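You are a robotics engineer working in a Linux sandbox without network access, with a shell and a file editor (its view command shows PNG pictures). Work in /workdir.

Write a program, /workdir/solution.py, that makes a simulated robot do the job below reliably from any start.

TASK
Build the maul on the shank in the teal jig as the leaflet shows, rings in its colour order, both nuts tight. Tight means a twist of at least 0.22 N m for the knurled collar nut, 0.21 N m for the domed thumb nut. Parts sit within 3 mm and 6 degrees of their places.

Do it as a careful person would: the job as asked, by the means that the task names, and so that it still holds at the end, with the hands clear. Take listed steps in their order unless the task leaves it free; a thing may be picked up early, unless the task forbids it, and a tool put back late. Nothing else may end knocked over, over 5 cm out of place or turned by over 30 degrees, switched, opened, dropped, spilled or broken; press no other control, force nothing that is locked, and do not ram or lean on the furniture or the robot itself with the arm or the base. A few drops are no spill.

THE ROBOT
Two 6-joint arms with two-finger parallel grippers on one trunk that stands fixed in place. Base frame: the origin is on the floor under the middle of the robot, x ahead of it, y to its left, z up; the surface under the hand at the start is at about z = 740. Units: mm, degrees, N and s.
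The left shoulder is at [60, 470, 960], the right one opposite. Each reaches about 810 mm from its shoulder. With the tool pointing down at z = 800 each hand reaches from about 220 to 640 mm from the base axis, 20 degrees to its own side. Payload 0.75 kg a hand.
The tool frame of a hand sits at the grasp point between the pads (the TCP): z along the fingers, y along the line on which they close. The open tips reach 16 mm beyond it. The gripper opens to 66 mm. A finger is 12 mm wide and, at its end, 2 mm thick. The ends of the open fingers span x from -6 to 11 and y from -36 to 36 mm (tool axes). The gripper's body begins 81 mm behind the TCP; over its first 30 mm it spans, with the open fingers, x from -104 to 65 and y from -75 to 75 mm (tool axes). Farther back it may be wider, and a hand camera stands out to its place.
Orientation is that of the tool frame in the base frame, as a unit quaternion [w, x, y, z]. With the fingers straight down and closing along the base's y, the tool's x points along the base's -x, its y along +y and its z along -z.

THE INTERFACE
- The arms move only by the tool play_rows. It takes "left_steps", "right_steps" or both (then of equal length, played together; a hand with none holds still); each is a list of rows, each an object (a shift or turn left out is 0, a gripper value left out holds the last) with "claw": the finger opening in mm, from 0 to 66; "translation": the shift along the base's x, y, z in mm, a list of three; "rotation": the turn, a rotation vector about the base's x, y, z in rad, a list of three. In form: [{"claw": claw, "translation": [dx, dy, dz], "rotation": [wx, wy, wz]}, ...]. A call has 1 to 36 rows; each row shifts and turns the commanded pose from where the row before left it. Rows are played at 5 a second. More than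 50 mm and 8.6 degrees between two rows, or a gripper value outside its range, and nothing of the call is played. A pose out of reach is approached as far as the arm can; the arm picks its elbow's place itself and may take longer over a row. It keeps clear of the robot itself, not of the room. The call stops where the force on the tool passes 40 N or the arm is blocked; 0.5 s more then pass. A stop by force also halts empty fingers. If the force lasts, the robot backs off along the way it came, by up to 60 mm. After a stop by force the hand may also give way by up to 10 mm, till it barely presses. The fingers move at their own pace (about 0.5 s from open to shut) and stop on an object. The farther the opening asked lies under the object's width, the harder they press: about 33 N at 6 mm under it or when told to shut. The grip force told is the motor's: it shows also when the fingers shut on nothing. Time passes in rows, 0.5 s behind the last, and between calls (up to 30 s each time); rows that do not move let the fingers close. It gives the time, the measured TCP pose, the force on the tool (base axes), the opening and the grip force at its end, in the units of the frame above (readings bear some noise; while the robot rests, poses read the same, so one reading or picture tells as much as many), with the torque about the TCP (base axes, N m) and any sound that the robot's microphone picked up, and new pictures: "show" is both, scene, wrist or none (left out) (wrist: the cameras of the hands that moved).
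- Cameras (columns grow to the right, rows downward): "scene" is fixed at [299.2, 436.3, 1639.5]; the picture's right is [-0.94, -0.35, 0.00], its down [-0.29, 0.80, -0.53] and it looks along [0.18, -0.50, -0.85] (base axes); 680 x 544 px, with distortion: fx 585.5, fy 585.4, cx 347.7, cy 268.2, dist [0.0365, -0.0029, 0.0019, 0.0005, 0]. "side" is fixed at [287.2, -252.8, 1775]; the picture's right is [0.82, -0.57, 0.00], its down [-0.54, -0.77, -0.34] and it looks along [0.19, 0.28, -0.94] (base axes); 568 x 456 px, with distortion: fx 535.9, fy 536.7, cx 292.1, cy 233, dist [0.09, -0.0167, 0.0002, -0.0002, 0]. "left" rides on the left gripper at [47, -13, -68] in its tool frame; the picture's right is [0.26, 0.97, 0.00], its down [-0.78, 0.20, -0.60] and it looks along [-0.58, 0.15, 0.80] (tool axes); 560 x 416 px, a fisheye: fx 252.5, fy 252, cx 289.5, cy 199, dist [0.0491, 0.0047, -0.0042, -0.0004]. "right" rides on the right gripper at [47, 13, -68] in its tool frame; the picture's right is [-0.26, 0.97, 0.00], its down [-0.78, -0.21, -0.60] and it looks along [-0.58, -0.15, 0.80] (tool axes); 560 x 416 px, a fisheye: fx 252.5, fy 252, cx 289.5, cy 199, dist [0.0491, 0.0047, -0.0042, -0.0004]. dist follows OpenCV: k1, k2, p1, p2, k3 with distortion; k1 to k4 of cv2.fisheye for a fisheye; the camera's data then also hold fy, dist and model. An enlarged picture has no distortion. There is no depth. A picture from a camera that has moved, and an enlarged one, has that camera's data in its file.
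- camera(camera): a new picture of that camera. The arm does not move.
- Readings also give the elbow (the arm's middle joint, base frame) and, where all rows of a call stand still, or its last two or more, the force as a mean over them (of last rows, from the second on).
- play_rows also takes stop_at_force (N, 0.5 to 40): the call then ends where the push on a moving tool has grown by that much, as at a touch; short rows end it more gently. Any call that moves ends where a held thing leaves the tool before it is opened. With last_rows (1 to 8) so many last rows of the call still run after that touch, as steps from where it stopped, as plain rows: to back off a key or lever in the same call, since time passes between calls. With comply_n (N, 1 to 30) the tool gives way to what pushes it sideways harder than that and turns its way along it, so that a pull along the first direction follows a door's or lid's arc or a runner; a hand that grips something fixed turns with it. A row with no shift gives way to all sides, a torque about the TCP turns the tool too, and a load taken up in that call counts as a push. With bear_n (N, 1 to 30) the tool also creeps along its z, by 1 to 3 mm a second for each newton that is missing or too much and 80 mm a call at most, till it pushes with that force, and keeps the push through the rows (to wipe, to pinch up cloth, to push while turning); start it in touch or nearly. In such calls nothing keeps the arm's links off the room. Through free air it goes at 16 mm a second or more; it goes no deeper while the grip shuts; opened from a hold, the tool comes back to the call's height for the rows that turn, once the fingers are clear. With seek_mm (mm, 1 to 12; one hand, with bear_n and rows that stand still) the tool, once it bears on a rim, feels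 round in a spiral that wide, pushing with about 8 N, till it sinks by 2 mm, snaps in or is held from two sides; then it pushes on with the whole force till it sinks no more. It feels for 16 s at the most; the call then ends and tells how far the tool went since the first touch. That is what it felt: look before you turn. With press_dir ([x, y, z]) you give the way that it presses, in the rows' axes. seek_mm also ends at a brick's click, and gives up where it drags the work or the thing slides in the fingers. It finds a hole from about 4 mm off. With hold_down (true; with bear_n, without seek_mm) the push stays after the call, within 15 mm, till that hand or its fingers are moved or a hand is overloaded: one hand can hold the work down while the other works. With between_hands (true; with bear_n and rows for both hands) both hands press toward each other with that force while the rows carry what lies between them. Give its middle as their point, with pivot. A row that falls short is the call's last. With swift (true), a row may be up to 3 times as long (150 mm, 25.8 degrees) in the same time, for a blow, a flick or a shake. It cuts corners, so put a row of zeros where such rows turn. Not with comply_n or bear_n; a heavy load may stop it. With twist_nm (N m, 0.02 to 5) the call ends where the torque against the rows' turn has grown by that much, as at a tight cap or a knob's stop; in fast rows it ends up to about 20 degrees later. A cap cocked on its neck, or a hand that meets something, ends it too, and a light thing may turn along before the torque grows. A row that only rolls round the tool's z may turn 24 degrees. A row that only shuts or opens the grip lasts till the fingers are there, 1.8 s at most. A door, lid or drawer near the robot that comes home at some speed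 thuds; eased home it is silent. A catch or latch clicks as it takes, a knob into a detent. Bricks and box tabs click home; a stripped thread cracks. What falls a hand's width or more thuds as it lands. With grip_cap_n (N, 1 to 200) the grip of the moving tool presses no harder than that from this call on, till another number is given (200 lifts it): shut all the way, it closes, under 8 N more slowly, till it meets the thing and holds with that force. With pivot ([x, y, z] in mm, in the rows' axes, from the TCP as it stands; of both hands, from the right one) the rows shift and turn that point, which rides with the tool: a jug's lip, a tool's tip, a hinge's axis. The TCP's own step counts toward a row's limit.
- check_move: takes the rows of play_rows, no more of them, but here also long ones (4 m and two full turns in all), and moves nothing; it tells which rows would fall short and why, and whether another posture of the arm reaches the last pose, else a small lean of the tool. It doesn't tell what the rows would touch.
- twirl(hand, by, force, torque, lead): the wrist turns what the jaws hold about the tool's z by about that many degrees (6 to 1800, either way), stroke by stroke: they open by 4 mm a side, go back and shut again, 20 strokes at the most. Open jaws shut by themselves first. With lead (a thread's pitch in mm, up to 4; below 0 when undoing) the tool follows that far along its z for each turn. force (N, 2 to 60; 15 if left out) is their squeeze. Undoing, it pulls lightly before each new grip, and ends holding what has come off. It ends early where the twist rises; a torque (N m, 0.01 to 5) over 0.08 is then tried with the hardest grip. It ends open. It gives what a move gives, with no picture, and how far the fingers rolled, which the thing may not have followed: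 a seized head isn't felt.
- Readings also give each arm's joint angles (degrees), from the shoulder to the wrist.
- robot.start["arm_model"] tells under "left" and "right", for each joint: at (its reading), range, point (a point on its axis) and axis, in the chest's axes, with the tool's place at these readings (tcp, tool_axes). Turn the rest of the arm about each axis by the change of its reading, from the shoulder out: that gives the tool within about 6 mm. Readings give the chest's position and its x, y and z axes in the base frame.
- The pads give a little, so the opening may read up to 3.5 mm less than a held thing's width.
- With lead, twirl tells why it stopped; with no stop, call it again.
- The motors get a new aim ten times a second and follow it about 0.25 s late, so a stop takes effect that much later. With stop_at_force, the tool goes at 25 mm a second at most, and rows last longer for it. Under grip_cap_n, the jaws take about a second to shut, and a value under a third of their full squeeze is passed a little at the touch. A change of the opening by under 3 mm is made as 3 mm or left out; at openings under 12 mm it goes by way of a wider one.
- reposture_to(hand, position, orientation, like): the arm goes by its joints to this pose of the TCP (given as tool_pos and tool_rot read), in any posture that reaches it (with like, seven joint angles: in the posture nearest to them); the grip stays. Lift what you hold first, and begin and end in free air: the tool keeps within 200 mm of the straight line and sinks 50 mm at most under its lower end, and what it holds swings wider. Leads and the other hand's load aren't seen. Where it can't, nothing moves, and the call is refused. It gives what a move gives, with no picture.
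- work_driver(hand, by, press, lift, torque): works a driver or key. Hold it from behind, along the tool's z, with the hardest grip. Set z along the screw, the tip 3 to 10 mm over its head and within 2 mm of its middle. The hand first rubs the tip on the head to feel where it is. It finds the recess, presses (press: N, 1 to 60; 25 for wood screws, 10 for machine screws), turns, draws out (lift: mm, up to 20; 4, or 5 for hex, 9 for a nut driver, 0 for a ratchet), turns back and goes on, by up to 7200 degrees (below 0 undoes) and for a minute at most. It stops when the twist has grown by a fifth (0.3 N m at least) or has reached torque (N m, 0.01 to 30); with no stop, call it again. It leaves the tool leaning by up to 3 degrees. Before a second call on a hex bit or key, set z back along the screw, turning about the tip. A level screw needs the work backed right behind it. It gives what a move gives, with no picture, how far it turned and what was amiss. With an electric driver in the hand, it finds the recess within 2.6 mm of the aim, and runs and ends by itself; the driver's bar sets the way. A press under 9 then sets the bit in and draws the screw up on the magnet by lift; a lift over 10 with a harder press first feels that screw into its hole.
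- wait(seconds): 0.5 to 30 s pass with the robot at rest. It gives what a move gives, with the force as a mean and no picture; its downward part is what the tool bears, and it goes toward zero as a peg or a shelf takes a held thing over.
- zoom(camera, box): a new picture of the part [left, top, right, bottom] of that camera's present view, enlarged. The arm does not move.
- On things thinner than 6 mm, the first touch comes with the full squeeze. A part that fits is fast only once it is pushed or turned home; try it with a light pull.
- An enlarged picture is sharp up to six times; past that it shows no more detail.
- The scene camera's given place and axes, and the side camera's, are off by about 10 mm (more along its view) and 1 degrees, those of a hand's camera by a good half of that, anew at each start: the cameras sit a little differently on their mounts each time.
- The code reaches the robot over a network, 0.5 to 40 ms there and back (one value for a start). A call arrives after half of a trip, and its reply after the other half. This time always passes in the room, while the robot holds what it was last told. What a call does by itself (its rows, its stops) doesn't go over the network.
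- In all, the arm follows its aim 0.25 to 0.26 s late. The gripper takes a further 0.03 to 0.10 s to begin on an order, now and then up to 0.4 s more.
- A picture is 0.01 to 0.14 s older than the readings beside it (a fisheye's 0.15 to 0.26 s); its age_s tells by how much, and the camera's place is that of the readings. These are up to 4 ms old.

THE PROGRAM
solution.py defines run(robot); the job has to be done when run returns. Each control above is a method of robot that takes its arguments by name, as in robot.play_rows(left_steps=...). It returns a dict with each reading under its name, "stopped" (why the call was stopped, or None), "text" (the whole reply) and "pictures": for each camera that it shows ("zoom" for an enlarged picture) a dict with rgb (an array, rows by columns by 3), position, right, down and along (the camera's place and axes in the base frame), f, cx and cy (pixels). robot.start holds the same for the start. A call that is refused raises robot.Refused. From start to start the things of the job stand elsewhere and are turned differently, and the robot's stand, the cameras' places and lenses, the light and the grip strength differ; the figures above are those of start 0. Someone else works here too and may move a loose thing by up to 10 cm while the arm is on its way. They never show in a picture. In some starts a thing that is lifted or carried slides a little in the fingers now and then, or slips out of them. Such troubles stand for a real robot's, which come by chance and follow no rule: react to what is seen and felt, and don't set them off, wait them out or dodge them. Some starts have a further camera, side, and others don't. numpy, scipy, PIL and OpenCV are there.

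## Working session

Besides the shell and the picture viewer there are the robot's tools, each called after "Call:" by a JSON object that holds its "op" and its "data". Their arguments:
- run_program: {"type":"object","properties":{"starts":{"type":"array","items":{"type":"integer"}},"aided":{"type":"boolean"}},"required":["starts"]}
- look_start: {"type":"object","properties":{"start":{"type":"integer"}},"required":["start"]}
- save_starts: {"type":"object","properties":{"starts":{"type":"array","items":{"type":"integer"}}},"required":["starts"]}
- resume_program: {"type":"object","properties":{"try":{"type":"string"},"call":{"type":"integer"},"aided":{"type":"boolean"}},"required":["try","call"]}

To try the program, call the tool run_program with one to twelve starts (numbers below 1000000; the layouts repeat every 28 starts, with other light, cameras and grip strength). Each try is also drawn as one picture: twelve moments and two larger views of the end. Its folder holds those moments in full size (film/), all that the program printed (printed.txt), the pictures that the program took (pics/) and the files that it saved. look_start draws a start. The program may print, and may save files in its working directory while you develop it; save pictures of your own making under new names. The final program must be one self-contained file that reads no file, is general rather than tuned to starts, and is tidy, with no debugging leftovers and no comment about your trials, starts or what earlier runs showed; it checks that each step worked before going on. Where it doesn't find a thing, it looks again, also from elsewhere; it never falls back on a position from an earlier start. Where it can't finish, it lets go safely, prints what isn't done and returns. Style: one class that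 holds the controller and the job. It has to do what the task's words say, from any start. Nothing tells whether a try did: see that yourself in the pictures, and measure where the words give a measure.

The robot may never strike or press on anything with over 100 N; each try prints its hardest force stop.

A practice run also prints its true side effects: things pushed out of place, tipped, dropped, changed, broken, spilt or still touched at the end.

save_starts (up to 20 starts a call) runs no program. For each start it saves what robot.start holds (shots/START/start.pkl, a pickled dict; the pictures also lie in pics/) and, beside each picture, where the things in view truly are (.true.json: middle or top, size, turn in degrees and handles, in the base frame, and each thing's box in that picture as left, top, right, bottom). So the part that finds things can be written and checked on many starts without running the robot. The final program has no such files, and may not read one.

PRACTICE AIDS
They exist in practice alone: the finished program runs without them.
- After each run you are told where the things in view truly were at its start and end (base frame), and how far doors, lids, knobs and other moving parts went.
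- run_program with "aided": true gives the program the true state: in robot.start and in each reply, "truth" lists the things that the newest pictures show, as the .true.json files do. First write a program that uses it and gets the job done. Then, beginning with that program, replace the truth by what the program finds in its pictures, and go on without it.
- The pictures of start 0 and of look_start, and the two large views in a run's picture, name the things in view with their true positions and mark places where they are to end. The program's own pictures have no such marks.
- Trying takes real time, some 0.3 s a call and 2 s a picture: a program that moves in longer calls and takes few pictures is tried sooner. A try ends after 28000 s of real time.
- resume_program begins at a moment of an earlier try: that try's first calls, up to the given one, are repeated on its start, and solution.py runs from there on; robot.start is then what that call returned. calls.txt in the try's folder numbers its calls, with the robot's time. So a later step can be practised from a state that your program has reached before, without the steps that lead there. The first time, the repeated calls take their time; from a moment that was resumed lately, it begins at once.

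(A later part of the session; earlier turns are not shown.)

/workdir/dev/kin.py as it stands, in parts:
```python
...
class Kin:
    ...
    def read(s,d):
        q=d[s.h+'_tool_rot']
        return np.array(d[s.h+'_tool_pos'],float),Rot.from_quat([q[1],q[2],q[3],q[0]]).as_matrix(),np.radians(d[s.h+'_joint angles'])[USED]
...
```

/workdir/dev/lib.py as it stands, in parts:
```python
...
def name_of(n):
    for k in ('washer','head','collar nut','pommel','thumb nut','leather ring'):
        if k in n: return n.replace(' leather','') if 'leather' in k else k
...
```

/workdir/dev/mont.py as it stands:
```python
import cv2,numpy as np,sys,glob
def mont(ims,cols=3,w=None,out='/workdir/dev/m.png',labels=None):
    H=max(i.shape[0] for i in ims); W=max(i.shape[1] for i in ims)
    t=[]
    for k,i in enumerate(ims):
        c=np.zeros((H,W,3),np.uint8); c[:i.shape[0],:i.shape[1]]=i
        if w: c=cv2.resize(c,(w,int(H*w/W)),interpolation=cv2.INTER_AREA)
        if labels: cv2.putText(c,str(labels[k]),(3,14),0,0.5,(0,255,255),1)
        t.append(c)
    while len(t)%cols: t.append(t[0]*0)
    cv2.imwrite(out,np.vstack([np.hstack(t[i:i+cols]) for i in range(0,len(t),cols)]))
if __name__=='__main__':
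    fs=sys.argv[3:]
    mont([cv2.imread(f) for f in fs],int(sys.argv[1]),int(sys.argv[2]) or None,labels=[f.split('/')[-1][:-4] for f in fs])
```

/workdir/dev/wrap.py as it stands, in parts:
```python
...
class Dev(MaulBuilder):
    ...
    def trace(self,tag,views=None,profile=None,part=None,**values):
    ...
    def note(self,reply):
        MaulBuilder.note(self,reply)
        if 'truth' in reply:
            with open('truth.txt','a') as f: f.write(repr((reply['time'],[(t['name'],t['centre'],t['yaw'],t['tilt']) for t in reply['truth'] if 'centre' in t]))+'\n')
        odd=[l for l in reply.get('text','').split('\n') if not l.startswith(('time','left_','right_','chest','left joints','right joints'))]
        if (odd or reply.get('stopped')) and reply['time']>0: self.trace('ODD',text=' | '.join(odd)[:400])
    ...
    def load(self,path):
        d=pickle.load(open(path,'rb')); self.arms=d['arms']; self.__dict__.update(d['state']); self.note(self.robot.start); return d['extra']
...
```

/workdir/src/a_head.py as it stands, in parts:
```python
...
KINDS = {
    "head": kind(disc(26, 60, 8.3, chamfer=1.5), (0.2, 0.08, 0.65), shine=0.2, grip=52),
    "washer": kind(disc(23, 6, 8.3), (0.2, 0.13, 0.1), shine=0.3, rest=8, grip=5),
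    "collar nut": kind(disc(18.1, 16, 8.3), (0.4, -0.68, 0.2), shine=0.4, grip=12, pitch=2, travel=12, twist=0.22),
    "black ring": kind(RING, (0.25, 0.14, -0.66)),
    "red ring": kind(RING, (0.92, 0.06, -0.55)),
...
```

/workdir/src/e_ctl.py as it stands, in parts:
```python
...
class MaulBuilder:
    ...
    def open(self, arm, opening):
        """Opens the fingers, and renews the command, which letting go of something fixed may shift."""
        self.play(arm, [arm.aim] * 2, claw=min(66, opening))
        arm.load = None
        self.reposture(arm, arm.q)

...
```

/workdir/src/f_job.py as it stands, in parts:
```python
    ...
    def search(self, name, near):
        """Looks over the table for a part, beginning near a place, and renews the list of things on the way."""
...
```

```bash
cd /workdir; for s in 10 11 12 13 14 15 16 17; do echo "== $s"; grep -E " seat " runs/021_start$s/trace.txt | awk '{printf "%s|%s,%s,%s %s %s;  ", $1,$3,$4,$5,$6,$7}' | sed 's/off=//g; s/colour=/c/g; s/score=/s/g'; echo; done
```

```text
== 10
199|[0.14,1.04,0.29] c0.62 s0.69;  238|[0.88,1.56,-0.09] c0.48 s0.53;  284|[1.29,0.50,-0.15] c0.63 s0.67;  609|[0.60,0.60,0.40] c0.50 s0.54;  643|[0.42,1.03,0.11] c1.30 s0.62;  677|[0.27,1.71,0.11] c2 s0.53;  709|[0.69,0.71,0.48] c0.30 s0.58;  741|[0.32,1.19,-0.08] c1.32 s0.54;  775|[0.76,1.13,0.06] c0.56 s0.58;  808|[0.26,0.67,0.01] c1.47 s0.54;  837|[0.72,1.14,-0.64] c1.23 s0.58;  868|[0.63,0.85,0.02] c0.49 s0.52;  896|[0.61,1.63,-0.07] c0.72 s0.49;  935|[-0.15,2.96,-0.14] c0.64 s0.67;  
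== 11
200|[1.99,1.38,-0.58] c1.45 s0.70;  237|[1.28,0.46,-0.88] c0.31 s0.57;  254|[2.40,4.25,-2.46] c5.03 s0;  254|[-0.35,-3.19,-2.07] c5.08 s0.04;  330|[1.13,1.25,-1.01] c0.68 s0.69;  668|[0.69,0.77,0.07] c0.96 s0.58;  703|[0.49,1.15,-0.14] c1.15 s0.64;  737|[1.52,0.17,-0.63] c1.42 s0.57;  778|[0.35,0.94,-0.45] c1.16 s0.60;  810|[1.10,1.05,-0.17] c1.23 s0.58;  842|[0.25,1.83,-0.30] c0.93 s0.60;  874|[0.94,1.13,-0.11] c1.37 s0.55;  904|[0.78,1.07,-0.16] c1.11 s0.58;  934|[0.65,0.77,-0.40] c1.03 s0.58;  942|[-0.49,0.52,-0.82] c0.75 s0.21;  942|[0.32,0.81,-0.64] c0.30 s0.19;  988|[1.47,1.13,-0.38] c0.31 s0.57;  1034|[0.35,2.76,-0.39] c1.21 s0.68;  
== 12
193|[-0.33,2.56,1.87] c0.77 s0.67;  229|[-0.61,2.16,1.50] c0.19 s0.49;  274|[-0.94,0.79,1.02] c0.62 s0.67;  590|[-1.03,0.71,0.78] c0.97 s0.53;  624|[-0.50,-0.52,2.24] c1.34 s0.60;  657|[-0.24,0.24,1.77] c1.47 s0.52;  696|[0.86,2.51,1.63] c0.46 s0.57;  726|[-0.48,0.19,2.03] c1.53 s0.54;  759|[-1.53,1.01,1.97] c1.09 s0.57;  790|[-0.57,0.59,2] c1.62 s0.52;  819|[-0.74,0.58,1.57] c1.26 s0.56;  848|[-0.76,0.59,1.52] c0.99 s0.53;  879|[0.18,1.88,1.46] c0.52 s0.50;  918|[0.33,3.33,4.82] c1.22 s0.66;  
== 13
198|[0.80,1.80,-0.34] c1.03 s0.67;  236|[0.30,2.29,-0.47] c0.34 s0.50;  281|[0.26,1.16,-0.88] c0.98 s0.65;  607|[0.58,0.91,-0.19] c1.67 s0.55;  646|[0.39,1.79,-0] c1.23 s0.60;  680|[0.90,1.26,-0.47] c0.72 s0.55;  713|[0.13,1.59,-0.17] c1.39 s0.58;  748|[1.13,1.08,-0.19] c1.17 s0.55;  778|[0.74,1.61,-0.13] c0.58 s0.60;  810|[0.35,1.33,-0.12] c1.11 s0.57;  841|[0.44,0.89,-0.34] c1.06 s0.57;  876|[0.49,1.68,-0.02] c1.09 s0.51;  918|[2.08,1.91,-1.27] c0.47 s0.18;  918|[-0.35,0.48,-0.22] c0.36 s0.18;  927|[1.34,2.86,-0.19] c0.21 s0.20;  927|[-0.46,0.67,0.06] c0.26 s0.19;  973|[0.83,2.43,-0.33] c0.10 s0.50;  1020|[0.24,3.79,-0.41] c0.71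 s0.68;  
== 14
191|[1.95,-0.09,-0.57] c0.83 s0.67;  227|[2.14,0.34,-0.81] c0.42 s0.50;  272|[1.73,-3.13,1.26] c0.73 s0.66;  602|[-0.47,0.78,-0.57] c1.95 s0.53;  639|[0.25,0.49,-1.24] c2.13 s0.60;  672|[-0.01,0.20,-0.92] c1.40 s0.53;  705|[0.01,0.57,-0.60] c1.20 s0.60;  736|[0.03,0.24,-0.90] c2 s0.58;  767|[0.50,0.15,-0.43] c0.71 s0.59;  802|[0.40,0.54,-1.28] c1.04 s0.56;  832|[0.85,-0.39,-0.64] c0.71 s0.58;  865|[0.47,-0.05,-1.17] c0.57 s0.51;  895|[1.07,0.51,-0.82] c0.43 s0.47;  937|[0.13,1.33,-1.01] c0.38 s0.66;  
== 15
191|[1.12,2,1.55] c0.33 s0.69;  228|[0.46,2.31,1.14] c0.44 s0.51;  274|[0.58,1.90,0.65] c0.51 s0.65;  616|[0.92,0.21,1.36] c0.72 s0.48;  658|[0.40,0.36,1.49] c0.97 s0.60;  693|[0.28,0.18,1.37] c1.59 s0.52;  729|[0.41,0.64,1.62] c0.69 s0.60;  765|[0.29,0.77,1.54] c1.14 s0.55;  797|[0.60,0.98,1.46] c0.72 s0.59;  828|[0.60,0.75,1.33] c1.42 s0.53;  862|[0.26,0.76,0.94] c1.33 s0.59;  891|[0.02,1.40,1.14] c0.46 s0.53;  924|[0.25,2.48,0.74] c0.43 s0.55;  963|[-0.50,4.65,1.20] c0.51 s0.65;  
== 16
194|[-1.32,3.65,5.92] c0.81 s0.69;  194|[0.06,1.11,1.19] c0.34 s0.70;  231|[-1.08,3.14,4.54] c0.25 s0.51;  276|[-0.32,2.51,4.25] c0.89 s0.66;  598|[-0.36,-0.65,4.94] c1.44 s0.56;  632|[-0.60,-0.24,5.58] c1.91 s0.61;  632|[0.95,-3.23,0.74] c1.19 s0.60;  641|[0.29,2.01,-3.65] c5.28 s0.60;  673|[-0.89,-0.20,-4.15] c0.37 s0.57;  709|[-1.49,0.43,-4.01] c0.87 s0.53;  741|[-1.40,0.29,-4.16] c1.39 s0.56;  773|[-1.56,0.74,-4] c1.71 s0.54;  802|[-0.99,-0.28,-4.26] c1.02 s0.59;  834|[-1.59,0.28,-4.30] c0.72 s0.53;  875|[1,0.35,2.75] c0.67 s0.13;  875|[-0.71,3.26,5.05] c0.37 s0.10;  907|[-1.88,3.43,-5.09] c0.88 s0.44;  907|[-1.34,-0,-0.99] c0.82 s0.16;  
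== 17
191|[0.35,1.83,2.83] c0.44 s0.68;  231|[0.47,1.75,2.19] c0.35 s0.48;  279|[2.08,0.74,2.40] c1.01 s0.64;  612|[-0.29,-0.11,1.39] c1.40 s0.57;  649|[1.03,-0.56,2.05] c1.76 s0.60;  686|[-0.15,-0.27,2.49] c1.03 s0.54;  718|[0.39,-0.05,2.34] c1.09 s0.56;  757|[-0.06,-0.18,2.62] c1.18 s0.52;  794|[0.14,-0.12,2.63] c1.53 s0.57;  825|[0.31,-0.20,2.45] c0.85 s0.52;  854|[0.20,-0.01,2.62] c0.74 s0.54;  887|[0.06,-0.13,2.21] c0.38 s0.50;  920|[1.10,1.26,2.15] c0.50 s0.52;  960|[-0.89,1.71,2.54] c1.37 s0.68;  
```

```bash
cd /workdir; sed -i 's/^        odd=\[l for l in reply.get(.text.,..).split(.\\n.) if not l.startswith((/&"head pan",/' dev/wrap.py; sed -i "s/t\['yaw'\],t\['tilt'\])/t.get('yaw',0),t.get('tilt',0))/" dev/wrap.py; grep -n "head pan\|get('yaw'" dev/wrap.py | cut -c1-120; sed -i '/ODD text=head pan, tilt: \[-16.6, 44.4\]$/d' runs/021_start17/trace.txt
awk '$1>=240 && $1<=332' runs/021_start11/trace.txt | cut -c1-200; echo; awk '$1>=934 && $1<=990' runs/021_start11/trace.txt | cut -c1-200; echo;  awk '$1>=876 && $1<=975' runs/021_start13/trace.txt | cut -c1-200
```

```text
31:            with open('truth.txt','a') as f: f.write(repr((reply['time'],[(t['name'],t['centre'],t.get('yaw',0),t.get
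32:        odd=[l for l in reply.get('text','').split('\n') if not l.startswith(("head pan",'time','left_','right_','che
240 pick off=[0.05 -0.61 0.18] colour=0.27 other=5.22 score=0.76 share=1 tilt=[0.13 0.05] #14
244 down miss=[0.88 -0.51 1.04]
245 grip width=34.30 ff=27.20
248 ODD text=stopped in row 7 (right hand): the held thing left the tool; the commanded pose is now the measured one
248 SETBACK why=stopped in row 7 (right hand): the held thing left the tool; the commanded pose is now the measured one
254 seat off=[2.40 4.25 -2.46] colour=5.03 score=0 share=1 tilt=[0.29 0.50] #15
254 seat off=[-0.35 -3.19 -2.07] colour=5.08 score=0.04 share=1 tilt=[-0.61 -0.26] #16
261 search spot=[465.50 -245.19 746] things=blu red gre bro bro bro bla bei bei bla red pom thu pom #17
267 search spot=[519.23 -225.97 746] things=blu red gre bro bro bro bla bei bei bla red pom pom thu #18
273 search spot=[330.42 -280.82 746] things=blu red gre bro bro bro bla bei bei bla red thu pom col #19
287 pick off=[1.70 -0.46 0.15] colour=0.27 other=5.28 score=0.78 share=1 tilt=[0.14 0.05] #20
291 down miss=[-0.22 -0.48 -0.02]
292 grip width=34.50 ff=27.30
299 held off=[0.06 0.08 -0.14] score=0.77 share=0.88 tilt=[0.20 0.32] #21
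299 held off=[0.21 1.42 -1.02] score=0.64 share=0.56 tilt=[-0.12 0.56] #22
299 shank off=[0.83 0.40 -0.40] score=0.44 share=0.44 tilt=[0.16 -0.08] #23
299 shank off=[1.17 1.27 -0.10] score=0.59 share=0.40 tilt=[-0.09 -0.03] #24
299 tip tip=[511.64 -78.83 958.92] shift=[0.21 1.42 -1.02]
301 over miss=[-0.29 -1.08 -1.99]
303 held off=[0.28 -0.05 0.08] score=0.67 share=0.57 tilt=[0.04 0.63] #25
303 on miss=[0.50 -1.90 -1.42] depth=12.33 force=[1.60 1.60 1]
306 in height=916.50 miss=[-0.13 -0.52 -1.63] force=[1.10 0.30 1.10]
308 in height=886.50 miss=[-0.07 -0.96 -1.82] force=[0.60 0.10 1]
310 in height=856.50 miss=[-1.62 -1.13 -1.84] force=[0.30 0.60 1.20]
311 in height=840 miss=[0.11 0.91 3.58] force=[-1.60 -1.80 6]
330 seat off=[1.13 1.25 -1.01] colour=0.68 score=0.69 share=1 tilt=[-0.12 -0.13] #26
330 saved n2 time=329.80

934 seat off=[0.65 0.77 -0.40] colour=1.03 score=0.58 share=1 tilt=[-0.05 -0.04] #89
934 saved s12 time=933.60
934 == pommel 
937 pick off=[17.53 -11.80 0.94] colour=2.77 other=0.71 score=0.04 share=1 tilt=[-0 0] #90
937 SETBACK why=it isn't where it was
942 seat off=[-0.49 0.52 -0.82] colour=0.75 score=0.21 share=1 tilt=[0.78 0.54] #91
942 seat off=[0.32 0.81 -0.64] colour=0.30 score=0.19 share=1 tilt=[0.38 -0.14] #92
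949 search spot=[482.25 -315.73 746] things=blu gre pom thu #93
962 pick off=[1.51 -0.44 0.20] colour=0.22 other=3.35 score=0.76 share=1 tilt=[-0.07 -0.03] #94
966 down miss=[0.48 -0.40 0.02]
967 grip width=34.50 ff=27.20
974 held off=[-0.55 -0.43 0.05] score=0.72 share=0.86 tilt=[0.09 -0.21] #95
974 held off=[1.19 1.53 -1.18] score=0.46 share=0.60 tilt=[-0.17 -0.07] #96
974 shank off=[1.23 0.13 2.98] score=0.64 share=0.37 tilt=[0.14 0.01] #97
974 shank off=[-0.13 2.45 -3.90] score=0.39 share=1 tilt=[-0.02 0.24] #98
974 tip tip=[511.02 -78.68 955.28] shift=[1.19 1.53 -1.18]
977 over miss=[-0.66 0.44 -0.57]
980 held off=[-0.20 0.05 -0.11] score=0.47 share=0.57 tilt=[-0.34 0.12] #99
980 on miss=[-0.06 0.37 0.84] depth=10.27 force=[-0.30 1.10 2.30]
981 in height=939 miss=[0.02 0.34 -0.28] force=[1.40 0.80 2.70]
988 seat off=[1.47 1.13 -0.38] colour=0.31 score=0.57 share=1 tilt=[-0.21 0.07] #100
988 saved s13 time=987.80
988 == thumb nut 

876 seat off=[0.49 1.68 -0.02] colour=1.09 score=0.51 share=1 tilt=[-0.14 0.12] #83
876 saved s12 time=876.10
876 == pommel 
880 pick off=[-0.03 -0.05 0.36] colour=0.15 other=3.14 score=0.72 share=1 tilt=[-0.07 -0.08] #84
883 down miss=[0.31 0.27 -0.02]
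885 grip width=34.20 ff=31.30
893 held off=[-0.66 -0.49 0.35] score=0.71 share=0.84 tilt=[0.05 -0.11] #85
893 held off=[1.36 1.52 -1.37] score=0.38 share=0.61 tilt=[-0.13 0.30] #86
893 shank off=[1.17 -0.15 3.01] score=0.62 share=0.57 tilt=[0.15 -0.04] #87
893 shank off=[-0.37 2.62 -3.86] score=0.40 share=1 tilt=[-0.06 0.27] #88
893 tip tip=[514.18 -79.90 955.51] shift=[1.36 1.52 -1.37]
896 over miss=[-1.08 0.78 -1.10]
899 over miss=[-0.05 -0.04 0.23]
901 held off=[-0.14 0.71 -0.74] score=0.30 share=0.56 tilt=[0.13 -2.26] #89
901 SETBACK why=it has slid in the fingers
918 seat off=[2.08 1.91 -1.27] colour=0.47 score=0.18 share=1 tilt=[0.09 -0.59] #90
918 seat off=[-0.35 0.48 -0.22] colour=0.36 score=0.18 share=1 tilt=[0.48 -0.20] #91
922 pick off=[7.46 -16.85 0.11] colour=3.62 other=1.14 score=0.05 share=1 tilt=[0.01 0] #92
922 SETBACK why=it isn't where it was
927 seat off=[1.34 2.86 -0.19] colour=0.21 score=0.20 share=1 tilt=[-1.04 0.37] #93
927 seat off=[-0.46 0.67 0.06] colour=0.26 score=0.19 share=1 tilt=[0.79 -0.57] #94
933 search spot=[492.85 -366.49 746] things=blu gre pom thu #95
947 pick off=[0.73 0.41 0.68] colour=0.20 other=2.98 score=0.72 share=1 tilt=[-0.09 -0.03] #96
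951 down miss=[0.77 -0.03 -0.11]
952 grip width=34.70 ff=31.40
960 held off=[-0.60 -0.42 0.40] score=0.68 share=0.87 tilt=[-0.06 -0.04] #97
960 held off=[1.07 1.24 -1.64] score=0.40 share=0.60 tilt=[-0.15 0.48] #98
960 shank off=[0.96 0.61 3.33] score=0.73 share=0.45 tilt=[0.12 0.05] #99
960 shank off=[-0.59 3.21 -4.06] score=0.41 share=1 tilt=[-0.09 0.34] #100
960 tip tip=[514.22 -79.89 955.57] shift=[1.07 1.24 -1.64]
963 over miss=[-0.44 -0.33 -3.84]
965 held off=[0.38 0.21 0.52] score=0.34 share=0.50 tilt=[0.86 -0.98] #101
965 on miss=[0.34 -0.39 -1.19] depth=11.68 force=[0.60 0.90 1.40]
966 in height=939 miss=[-0.22 -0.36 -0.69] force=[1.90 3.10 3]
973 seat off=[0.83 2.43 -0.33] colour=0.10 score=0.50 share=1 tilt=[-0.19 0.07] #102
973 saved s13 time=973.30
973 == thumb nut 
```

```bash
cd /workdir; cat dev/moves.py; python3 dev/moves.py runs/021_start11 runs/021_start13 runs/021_start16 2>&1 | head -40 | cut -c1-200
```

```text
import sys,numpy as np
for d in sys.argv[1:]:
    last={}; ev=[]
    for l in open(d+'/truth.txt'):
        t,things=eval(l)
        for n,c,yaw,tilt in things:
            c=np.array(c)
            if c[2]>790 and n!='maul shank': continue
            L=last.setdefault(n,[])
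            if not any(np.linalg.norm((c-o)[:2])<4.5 for o in L):
                L.append(c); ev.append((t,n,c,tilt,len(L)))
    cnt={'black leather ring':2,'red leather ring':2,'brown leather ring':3,'beige leather ring':2}
    print(d,[(t,n,c.tolist(),tilt) for t,n,c,tilt,k in ev if k>cnt.get(n,1)])
runs/021_start11 [(936.8, 'pommel ring', [545.0, -292.0, 750.0], 0), (939.0, 'pommel ring', [573.0, -280.0, 750.0], 0)]
runs/021_start13 [(921.5, 'pommel ring', [550.0, -380.0, 750.0], 0)]
runs/021_start16 [(603.6, 'brown leather ring', [608.0, 250.0, 751.0], 0), (752.5, 'brown leather ring', [619.0, 193.0, 783.0], 1), (784.1, 'red leather ring', [566.0, 67.0, 783.0], 0)]
```

```bash
cd /workdir; d=runs/021_start11; python3 - <<'E'
import numpy as np
last=None
for l in open('/workdir/runs/021_start11/truth.txt'):
    t,th=eval(l)
    if 236<t<295:
        c=[x for x in th if 'collar' in x[0]]
        if c and c[0][1]!=last: print(t,c); last=c[0][1]
E
python3 dev/mont.py 4 480 $d/t017* $d/t018* $d/t019* $d/t093* $d/t097* $d/t098* runs/021_start13/t086* runs/021_start13/t089*
```

```text
237.1 [('knurled collar nut', [470.0, -248.0, 754.0], 104.0, 0)]
245.4 [('knurled collar nut', [470.0, -249.0, 754.0], 104.0, 0)]
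247.9 [('knurled collar nut', [469.0, -248.0, 754.0], 104.0, 0)]
293.9 [('knurled collar nut', [468.0, -248.0, 786.0], 104.0, 0)]
```

View /workdir/dev/m.png

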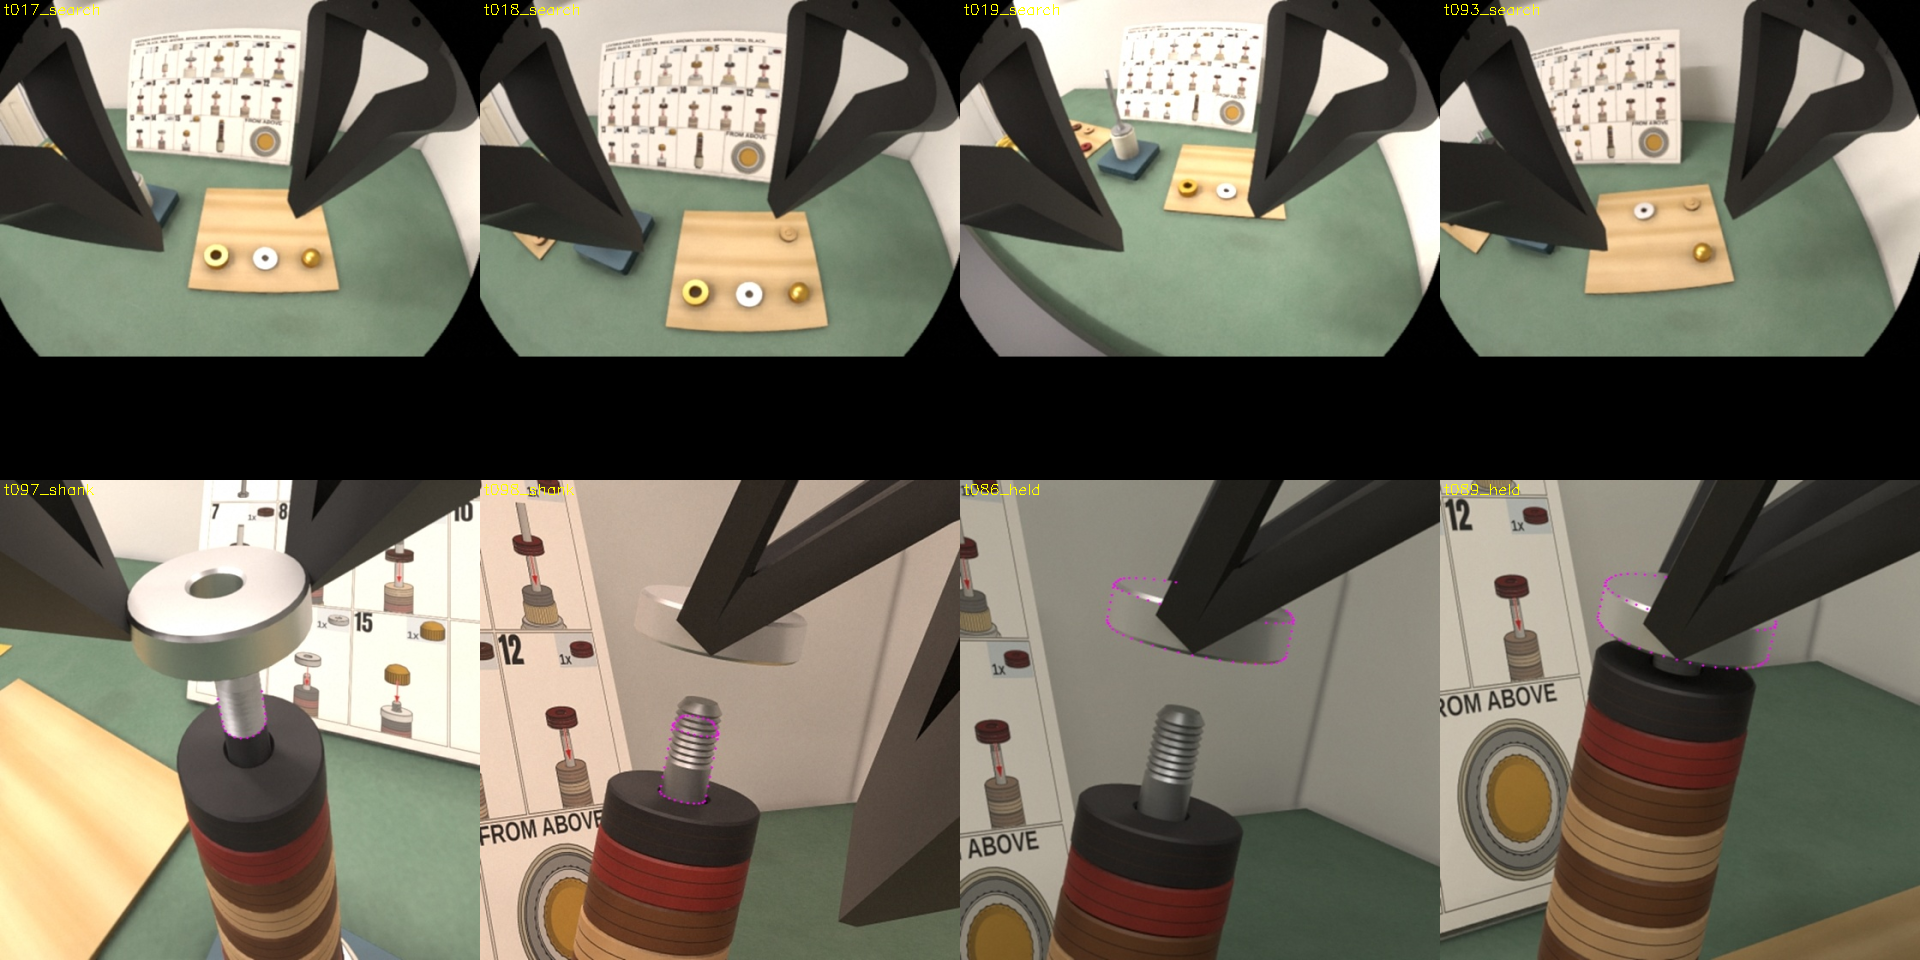

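```bash
cd /workdir; cat dev/lib.py; cat dev/ed.py; ls runs/021_start11 | grep -v "^t[0-9]" | tr '\n' ' '; ls runs/021_start11/pics | wc -l; ls runs/021_start11/pics | sed -n 1,12p; grep -n "camera" runs/021_start11/calls.txt | sed -n 26,36p | cut -c1-120
python3 - <<'E'
import glob,re,numpy as np,collections
S=collections.defaultdict(list)
for f in sorted(glob.glob('/workdir/runs/02[1]_*/trace.txt')+glob.glob('/workdir/runs/019_*/trace.txt')):
    k=0
    for l in open(f):
        w=l.split()
        if len(w)<2: continue
        if w[1]=='==': name=' '.join(w[2:])
        if w[1] in('grip','on'): k=0
        if w[1]=='held':
            off=np.array(re.search(r'off=\[(.*?)\]',l)[1].split(),float); sc=float(re.search(r'score=(\S+)',l)[1]); tl=np.array(re.search(r'tilt=\[(.*?)\]',l)[1].split(),float)
            S[name,k].append(sc)
            if k==0 and (np.linalg.norm(off)>2.6 or np.linalg.norm(tl)>2): print(f[14:26],name,l.strip())
            k+=1
for k,v in sorted(S.items()): print(k,len(v),min(v),np.median(v))
E
```

```text
import pickle,sys,time,glob,json
src=''.join(open(f).read() for f in sorted(glob.glob('/workdir/src/[a-z]_*.py')))
open('/tmp/all.py','w').write(src)
exec(compile(src,'/tmp/all.py','exec'))
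sys.path.insert(0,'/workdir/dev')
from mont import mont
np.set_printoptions(precision=2, suppress=True, linewidth=200)
def draw(view,items,k=1,flip=True):
    im=cv2.resize(view.rgb[...,::-1],None,fx=k,fy=k,interpolation=cv2.INTER_CUBIC)
    for it in items:
        prof,base,axis=it[:3]
        p=seen_outline(view,prof,base,axis)[0]
        for u in project(view,p): cv2.circle(im,tuple(int(x) for x in ((u+0.5)*k-0.5)*16),16,it[3] if len(it)>3 else (255,0,255),-1,cv2.LINE_AA,4)
    return np.ascontiguousarray(im[::-1,::-1]) if flip else im
def name_of(n):
    for k in ('washer','head','collar nut','pommel','thumb nut','leather ring'):
        if k in n: return n.replace(' leather','') if 'leather' in k else k
def builder(start):
    b=MaulBuilder(Record(start=start))
    for a in b.arms.values():
        v=make_view(start['pictures'][a.side]); v.eye,v.axes=a.eye,a.eye_axes
        fit_mount(v,a.opening); a.eye,a.eye_axes=a.mount=v.eye,v.axes
    return b
def sub(path,*pairs):
    s=open(path).read()
    for a,b in pairs:
        assert s.count(a)==1,(path,a,s.count(a))
        s=s.replace(a,b)
    open(path,'w').write(s)
def between(path,a,b,new):
    s=open(path).read(); i=s.index(a); j=s.index(b,i) if b else len(s); open(path,'w').write(s[:i]+new+s[j:])
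calls.txt film film.png n13.pkl n2.pkl pics printed.txt s0.pkl s1.pkl s10.pkl s11.pkl s12.pkl s13.pkl s2.pkl s3.pkl s4.pkl s5.pkl s6.pkl s7.pkl s8.pkl s9.pkl solution.py trace.txt truth.txt 352
000_left.json
000_left.png
000_right.json
000_right.png
000_scene.json
000_scene.png
000_side.json
000_side.png
005_left.json
005_left.png
006_zoom.json
006_zoom.png
132:132 261.0 s camera
134:134 266.6 s camera
136:136 273.4 s camera
140:140 286.6 s camera
300:300 635.6 s camera
323:323 672.0 s camera
345:345 706.3 s camera
367:367 740.2 s camera
393:393 780.9 s camera
414:414 813.2 s camera
435:435 845.8 s camera
019_start7/t brown ring 898 held off=[-2.42 3.18 0.15] score=0.67 share=0.87 tilt=[0.02 -0.10] #68
019_start9/t red ring 719 held off=[-1.87 2.53 0.06] score=0.59 share=0.88 tilt=[0.10 -0.54] #29
021_start10/ collar nut 254 held off=[0.26 0.34 -4.11] score=0.76 share=0.86 tilt=[-0.48 -0.38] #15
021_start10/ red ring 625 held off=[0.42 -0.38 -3.02] score=0.67 share=0.83 tilt=[-0.01 0.17] #29
021_start13/ black ring 588 held off=[-2.09 3 0.13] score=0.58 share=0.89 tilt=[-0.14 -0] #22
021_start16/ red ring 615 held off=[-1.95 2.63 -0.12] score=0.60 share=0.88 tilt=[-0.18 -0.59] #30
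021_start16/ brown ring 689 held off=[-1.18 1.69 -1.79] score=0.60 share=0.88 tilt=[-0.06 -0.25] #47
('beige ring', 0) 22 0.49 0.6
('beige ring', 1) 22 0.65 0.75
('beige ring', 2) 16 0.66 0.73
('black ring', 0) 23 0.54 0.6
('black ring', 1) 23 0.64 0.8
('black ring', 2) 16 0.65 0.78
('brown ring', 0) 32 0.56 0.63
('brown ring', 1) 32 0.67 0.795
('brown ring', 2) 23 0.64 0.78
('collar nut', 0) 11 0.69 0.72
('collar nut', 1) 11 0.55 0.63
('collar nut', 2) 8 0.58 0.615
('head', 0) 11 0.63 0.66
('head', 1) 11 0.47 0.53
('head', 2) 8 0.48 0.535
('pommel', 0) 13 0.52 0.69
('pommel', 1) 13 0.33 0.4
('pommel', 2) 10 0.16 0.39
('red ring', 0) 22 0.59 0.64
('red ring', 1) 22 0.67 0.79
('red ring', 2) 16 0.68 0.775
('thumb nut', 0) 10 0.52 0.58
('thumb nut', 1) 10 0.66 0.685
('thumb nut', 2) 7 0.63 0.66
('washer', 0) 11 0.58 0.66
('washer', 1) 11 0.49 0.55
('washer', 2) 8 0.54 0.575
```

```bash
cd /workdir; python3 - <<'E'
import glob,re,numpy as np,collections
M=[]
for f in sorted(glob.glob('/workdir/runs/02[1]_*/trace.txt')+glob.glob('/workdir/runs/019_*/trace.txt')):
    out=[];nz=None
    for l in open(f):
        w=l.split()
        if len(w)<2: continue
        if w[1]=='==': name=' '.join(w[2:]); first=True; done=False
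        if w[1]=='tip' and ('ring' not in name or 'red' in name): out.append(name[:3]+' tip %.1f'%(float(re.search(r'tip=\[(.*?)\]',l)[1].split()[2])-958))
        if w[1]=='nut':
            nz=float(re.search(r'base=\[(.*?)\]',l)[1].split()[2])-(831 if 'collar' in name else 946)
            if first: out.append('z0 %.1f'%nz); first=False
        if w[1]=='tight' and not done: out.append('SEAT %.1f'%nz); done=True
        if w[1]=='pick' and 'ring' in name and 'other=' in l and float(re.search(r'score=(\S+)',l)[1])>0.4:
            M.append((float(re.search(r'other=(\S+)',l)[1])-float(re.search(r'colour=(\S+)',l)[1]),name,float(re.search(r'colour=(\S+)',l)[1]),f[14:26]))
    print(f[14:26],'; '.join(out))
print(sorted(M)[:8])
E
```

```text
019_start10/ 
019_start11/ 
019_start12/ 
019_start7/t hea tip 0.1; was tip 0.6; col tip 0.5; z0 13.0; SEAT 0.8; red tip 0.4; red tip 0.4; pom tip 0.8; thu tip 0.8; z0 10.5; SEAT 1.4
019_start8/t hea tip 0.8; was tip 0.8; col tip 0.8; z0 12.1; SEAT 0.6; red tip 0.3; red tip 0.3; pom tip -1.1; thu tip 0.9; z0 9.5; SEAT 1.4
019_start9/t hea tip -0.1; was tip 0.0; col tip -0.0; z0 10.8; SEAT -0.9; red tip -0.3; red tip -0.2; pom tip -1.9; thu tip 0.0; z0 8.5; SEAT -0.2
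021_start10/ hea tip 0.4; was tip 0.7; col tip 0.5; z0 12.2; SEAT 0.5; red tip 0.6; red tip 0.4; pom tip -2.9; thu tip 0.9; z0 9.2; SEAT 0.4
021_start11/ hea tip 0.1; was tip 1.3; col tip 0.9; z0 12.3; SEAT 1.0; red tip -0.8; red tip -0.6; pom tip -2.7; thu tip 1.4; z0 10.2; SEAT 1.4
021_start12/ hea tip 0.3; was tip 1.1; col tip 1.1; z0 12.8; SEAT 0.9; red tip 1.6; red tip 1.7; pom tip -3.7; thu tip 1.2; z0 10.0; SEAT 1.7
021_start13/ hea tip 0.9; was tip 1.4; col tip 1.1; z0 12.9; SEAT 1.4; red tip -0.3; red tip -0.3; pom tip -2.5; pom tip -2.4; thu tip 1.5; z0 11.0; SEAT 2.0
021_start14/ hea tip 1.1; was tip 1.3; col tip 0.8; z0 12.0; SEAT 0.3; red tip -0.4; red tip -0.6; pom tip -2.9; thu tip 1.0; z0 9.7; SEAT 0.8
021_start15/ hea tip 0.9; was tip 0.8; col tip 0.5; z0 12.6; SEAT 1.0; red tip 1.5; red tip 1.5; pom tip 1.2; thu tip 1.0; z0 10.3; SEAT 1.3
021_start16/ hea tip -0.3; was tip 0.5; col tip 0.8; z0 12.2; SEAT 1.0; red tip 4.3; red tip 4.1; pom tip -9.8; pom tip 0.8
021_start17/ hea tip 1.0; was tip 0.7; col tip 0.7; z0 12.4; SEAT 1.1; red tip -0.0; red tip 0.0; pom tip -3.0; thu tip 1.1; z0 10.2; SEAT 0.9
[(-0.2400000000000002, 'beige ring', 2.62, '021_start13/'), (-0.18999999999999995, 'beige ring', 2.56, '021_start14/'), (-0.010000000000000231, 'beige ring', 2.45, '021_start16/'), (0.04999999999999982, 'beige ring', 2.43, '021_start13/'), (0.25, 'beige ring', 2.31, '019_start9/t'), (0.73, 'brown ring', 2.8, '021_start13/'), (0.7399999999999998, 'brown ring', 2.35, '019_start8/t'), (0.8300000000000001, 'brown ring', 3.1, '021_start13/')]
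```

```bash
cd /workdir; grep -h -E " (joined|survey) " runs/021_*/trace.txt runs/019_*/trace.txt | sed 's/errors=//' | cut -c1-190; python3 - <<'E'
import sys; sys.path.insert(0,'dev')
exec(open('dev/lib.py').read())
import itertools
for s in range(28):
    T=json.load(open(f'shots/{s}/pics/000_scene.true.json'))
    T=T if isinstance(T,list) else T.get('things',T)
    if s==0: print([t['name'] for t in T])
    P=[(name_of(t['name']),np.array(t.get('centre',t.get('middle',[0,0,0])))) for t in T if name_of(t['name'])]
    J=[t for t in T if t['name']=='maul shank']
    g=min(np.linalg.norm((a[1]-b[1])[:2])-KINDS[a[0]].radius-KINDS[b[0]].radius for a,b in itertools.combinations(P,2))
    print(s,len(P),round(g,1),J[0].get('centre') if J else None,end=' | ')
E
```

```text
69 survey [-0.05 -0.20 0.38 0.82 -0.66 -1.28 -0.01 -0.05 -0.24 0.22 -0.04 0.03] shank=[515.73 -82.44 765] res=[0.85 1.52 3.98]
146 survey [0.01 -0.24 0.24 3.43 0.37 1.43 -0 -0.07 0.08 -0.23 -0.26 0.01] shank=[506.76 -68.48 765] res=[1.49 3.85 5.51]
146 joined shank=[517.61 -80.89 765] lean=[47 35] things=blu red bro gre bla bro bro bla bei bei red pom was hea thu col
69 survey [-0.01 0.20 -0.37 -0.93 1.60 1.08 -0.01 0.04 0.05 -0.14 -0.34 -0.01] shank=[513.50 -76.02 765] res=[0.84 1.30 11.89]
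147 survey [-0 -0.45 0.36 0.94 0.33 -1.32 0.02 -0.01 0.07 -0.13 0.07 -0.03] shank=[510.54 -77.02 765] res=[1.37 2.59 5.07]
147 joined shank=[511.28 -77.86 765] lean=[45 35] things=blu red gre bro bro bro bla bei bei bla red pom was thu hea col
69 survey [0.01 -0.65 0.80 -0.36 0.05 -1.84 0.03 -0.07 0 -0.08 -0.18 -0.02] shank=[515.82 -80.41 765] res=[1.35 2.25 5.77]
144 survey [0.01 -0.22 0.50 0.34 -0.66 -3.67 -0.03 -0.03 -0.17 -0.13 -0.01 -0.06] shank=[515.50 -78.32 765] res=[1.49 3.11 4.42]
144 joined shank=[516.68 -79.70 765] lean=[47 35] things=blu red bro gre bro bro bla bei bei red bla col pom hea was thu
69 survey [-0.05 -0.42 0.26 1.59 0.42 -0.78 0.01 0.05 -0.18 0.02 -0.04 0.05] shank=[508.50 -83.45 765] res=[0.97 1.76 3.73]
144 survey [0.03 -0.52 0.55 1.15 -0.70 -2.54 0.01 0.03 -0.03 -0.06 -0.24 -0.06] shank=[512.18 -76.06 765] res=[1.39 2 5.90]
144 joined shank=[514.40 -78.62 765] lean=[46 35] things=blu red gre bro bla bro bro bei bla bei red col pom hea was thu
69 survey [-0.03 0.23 -0.44 2.70 1.40 3.38 -0.02 -0.03 0.26 0.19 -0.16 -0.03] shank=[503.10 -87.89 765] res=[1.16 6.99 8.36]
144 survey [0.02 -0.88 0.94 3.99 -0.48 -3.31 0.04 -0.06 -0.03 0.02 -0.32 -0.08] shank=[504.46 -67.38 765] res=[1.31 2.41 7.52]
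144 joined shank=[514.45 -78.69 765] lean=[46 35] things=red blu bro bro gre bla bro bei bla red bei col pom hea thu was
68 survey [-0.06 0.37 -0.17 -1.11 3.01 -0.38 -0.03 0.06 -0.12 -0.02 -0.31 0.04] shank=[508.64 -77.32 765] res=[0.98 1.42 3.43]
144 survey [0.03 -0.48 0.51 -0.73 1.25 3 0.03 -0.03 0.09 -0.12 -0.16 0.06] shank=[510.89 -82.23 765] res=[1.78 3.01 5.01]
144 joined shank=[507.46 -78.28 765] lean=[45 35] things=blu red gre bro bro bro bla bei bei red bla col pom hea was thu
69 survey [0.06 -0.61 0.92 -5.46 1.16 6.36 0.07 -0.18 0.10 -0.12 -0.34 -0.19] shank=[526.83 -65.60 765] res=[1.43 6.85 8.70]
149 survey [0.02 0.19 -0.34 -3.74 0.06 0.35 -0.01 0.03 0.05 -0.08 -0.08 0.03] shank=[523.27 -91.05 765] res=[1.62 4.05 5.79]
149 joined shank=[512.25 -77.96 765] lean=[46 35] things=red blu bro bro gre bla bro bei red bla bei pom col hea thu was
68 survey [-0.02 -0.35 0.11 -2.59 0.95 -1.78 0.07 -0.09 0.08 -0.03 -0.39 0.01] shank=[520.76 -71.93 765] res=[1 1.54 3.47]
144 survey [0.02 -0.17 0.33 -1.20 0.20 3.73 -0.01 0 -0 -0.06 0.06 0.08] shank=[515.22 -83.09 765] res=[1.33 2.34 2.61]
144 joined shank=[511.96 -79.29 765] lean=[46 35] things=blu red bro gre bla bro bro bei bei red bla pom col hea was thu
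68 survey [-0.03 0.05 0.09 0.78 -0.58 -1.31 -0.01 -0.09 -0.05 0.16 0.01 0.02] shank=[517.73 -84.85 765] res=[0.82 1.29 3.13]
144 survey [0 -0.74 0.84 3.47 0.11 1.67 0.02 -0.08 0.08 -0.18 -0.28 0.01] shank=[505.24 -69.10 765] res=[1.60 5.28 7.40]
144 joined shank=[518.43 -84.27 765] lean=[48 35] things=blu red gre red bro bro bro bla bla bei bei pom was hea thu col
69 survey [-0.04 0.49 -0.41 -0.90 1.74 0.96 -0.04 0.01 -0.24 -0.07 -0.25 0.01] shank=[514.91 -77.29 765] res=[0.78 1.50 4.70]
147 survey [-0.02 -0.42 0.57 0.94 0.26 -1.40 0.01 -0.04 0 -0.17 0.04 -0.02] shank=[511.26 -76.99 765] res=[1.53 2.46 18.58]
147 joined shank=[512.94 -78.92 765] lean=[46 35] things=blu red red gre bro bro bro bla bla bei bei pom was col hea thu thu
66 survey [-0.02 -0.33 0.33 -0.22 0.05 -1.90 0.01 0.01 0.18 -0.09 -0.35 0.03] shank=[515.07 -79.73 765] res=[0.96 1.44 3.82]
140 survey [-0 -0.57 0.72 0.34 -0.69 -4.01 0.02 -0.07 -0 -0.29 0.10 -0.07] shank=[514.48 -78.97 765] res=[1.08 2.36 4.10]
140 joined shank=[515.11 -79.70 765] lean=[47 35] things=blu red gre red bro bro bro bla bla bei bei pom hea was thu
67 survey [-0.05 0.62 -1.04 1.51 0.22 -2.76 -0.01 -0.03 0.12 0.06 -0.52 0.05] shank=[515.57 -86.51 765] res=[1 1.57 2.56]
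140 survey [0.01 0.06 0.01 1.73 -2.53 4.40 -0.03 -0.05 -0.07 -0.10 0.01 0.08] shank=[521.40 -73.89 765] res=[1.31 2.72 6.03]
140 joined shank=[525.26 -78.43 765] lean=[48 35] things=blu red bro red gre bro bro bla bla bei bei pom hea thu col was
69 survey [-0.05 -0.19 0.26 3.22 -1.72 -0.76 -0.02 -0.03 0.01 0.04 -0.31 -0.01] shank=[510.86 -89.99 765] res=[1.08 1.72 4.01]
148 survey [0.01 0.17 -0.25 -6.14 0.10 -1.51 0.03 -0.08 0.01 -0.02 -0.22 -0.01] shank=[530.52 -99.16 765] res=[1.91 6.64 8.38]
148 joined shank=[518.18 -84.02 765] lean=[48 35] things=blu gre bro red bro bro bla bla bei bei pom col hea was thu
67 survey [-0.04 0.04 -0.06 0.91 -0.81 2.34 -0.01 -0.06 0.05 0.01 -0.33 -0.05] shank=[515.97 -82.58 765] res=[0.90 1.57 4.34]
139 survey [-0.01 -0.12 -0.20 1.46 -1.79 -1.18 0.04 -0.03 -0.03 -0.05 0.05 -0.01] shank=[519.61 -75.20 765] res=[1.21 1.95 2.63]
139 joined shank=[521.77 -77.74 765] lean=[47 35] things=blu red gre red bro bro bla bla bro bei bei col pom hea was thu
['maul head', 'steel head washer', 'black leather ring', 'red leather ring', 'brown leather ring', 'beige leather ring', 'brown leather ring', 'beige leather ring', 'brown leather ring', 'red leather ring', 'black leather ring', 'pommel ring', 'knurled collar nut', 'domed thumb nut', 'maul shank', 'maul jig']
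0 14 30.1 [515.0, -80.0, 856.0] | 1 14 30.3 [515.0, -80.0, 856.0] | 2 15 30.8 [515.0, -80.0, 856.0] | 3 15 31.0 [515.0, -80.0, 856.0] | 4 15 30.3 [515.0, -80.0, 856.0] | 5 14 30.4 [515.0, -80.0, 856.0] | 6 15 30.3 [515.0, -80.0, 856.0] | 7 16 30.3 None | 8 15 30.6 [515.0, -80.0, 856.0] | 9 15 30.4 [515.0, -80.0, 856.0] | 10 14 30.5 [515.0, -80.0, 856.0] | 11 15 30.4 [515.0, -80.0, 856.0] | 12 15 31.0 [515.0, -80.0, 856.0] | 13 15 30.3 [515.0, -80.0, 856.0] | 14 15 30.6 [515.0, -80.0, 856.0] | 15 15 30.4 [515.0, -80.0, 856.0] | 16 14 31.2 [515.0, -80.0, 856.0] | 17 14 31.0 [515.0, -80.0, 856.0] | 18 14 31.1 [515.0, -80.0, 856.0] | 19 15 31.0 [515.0, -80.0, 856.0] | 20 15 30.9 [515.0, -80.0, 856.0] | 21 15 30.3 [515.0, -80.0, 856.0] | 22 14 30.3 [515.0, -80.0, 856.0] | 23 15 30.6 [515.0, -80.0, 856.0] | 24 15 30.5 [515.0, -80.0, 856.0] | 25 14 30.2 [515.0, -80.0, 856.0] | 26 15 30.3 [515.0, -80.0, 856.0] | 27 15 30.2 [515.0, -80.0, 856.0] | 
```

```bash
cd /workdir; for s in 11 12; do awk '$1>=1100' runs/021_start$s/trace.txt | grep -E " (step|turn) " | tail -36 | python3 -c "
import sys,re
for l in sys.stdin:
    T=re.search(r'T=\[(.*?)\]',l)[1].split()[2]; tr=re.search(r'truth=\[(.*?)\]',l)[1].split()
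    print(l.split()[1][0],T,'/'.join(tr[3::4]),end=' | ')
"; echo; echo; done
```

```text
t 0.07 47/-92 | t 0.09 7/-92 | t 0.13 -33/-92 | t 0.09 -73/-92 | t 0.03 -113/-92 | t 0.14 -153/-92 | t 0.13 168/-92 | t -0.11 133/-91 | s 0.16 132/-92 | s 0.21 131/-92 | s 0.27 130/-92 | s 0.27 128/-92 | s 0.33 126/-92 | s 0.28 125/-92 | s 0.32 123/-92 | s 0.33 123/-92 | s 0.26 122/-92 | s 0.27 121/-92 | s 0.22 121/-92 | s 0.16 120/-92 | s 0.13 120/-92 | s 0.14 120/-92 | s 0.27 120/-92 | s 0.20 120/-92 | s 0.12 119/-92 | s 0.12 119/-92 | s 0.15 119/-92 | s 0.16 119/-92 | s 0.32 118/-92 | s 0.28 117/-92 | s 0.36 116/-92 | s 0.26 116/-92 | s 0.34 115/-92 | s 0.22 115/-92 | s 0.25 114/-92 | s 0.21 114/-92 | 

t 0.07 46/-92 | t 0.10 6/-92 | t 0.12 -35/-92 | t 0.03 -74/-92 | t 0.05 -115/-92 | t 0.06 -155/-92 | t 0.12 166/-92 | t -0.11 141/-89 | s 0.17 138/-92 | s 0.29 137/-92 | s 0.25 136/-92 | s 0.23 135/-92 | s 0.18 135/-92 | s 0.22 134/-92 | s 0.16 134/-92 | s 0.13 134/-92 | s 0.11 133/-92 | s 0.05 134/-92 | s 0.20 133/-92 | s 0.31 132/-92 | s 0.27 131/-92 | s 0.34 131/-92 | s 0.11 130/-92 | s 0.23 130/-92 | s 0.26 130/-92 | s 0.32 129/-92 | s 0.35 128/-92 | s 0.24 127/-92 | s 0.21 127/-92 | s 0.21 126/-92 | s 0.21 126/-92 | s 0.15 126/-92 | s 0.14 126/-92 | s 0.13 126/-92 | s 0.16 126/-92 | s 0.25 125/-92 | 
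```

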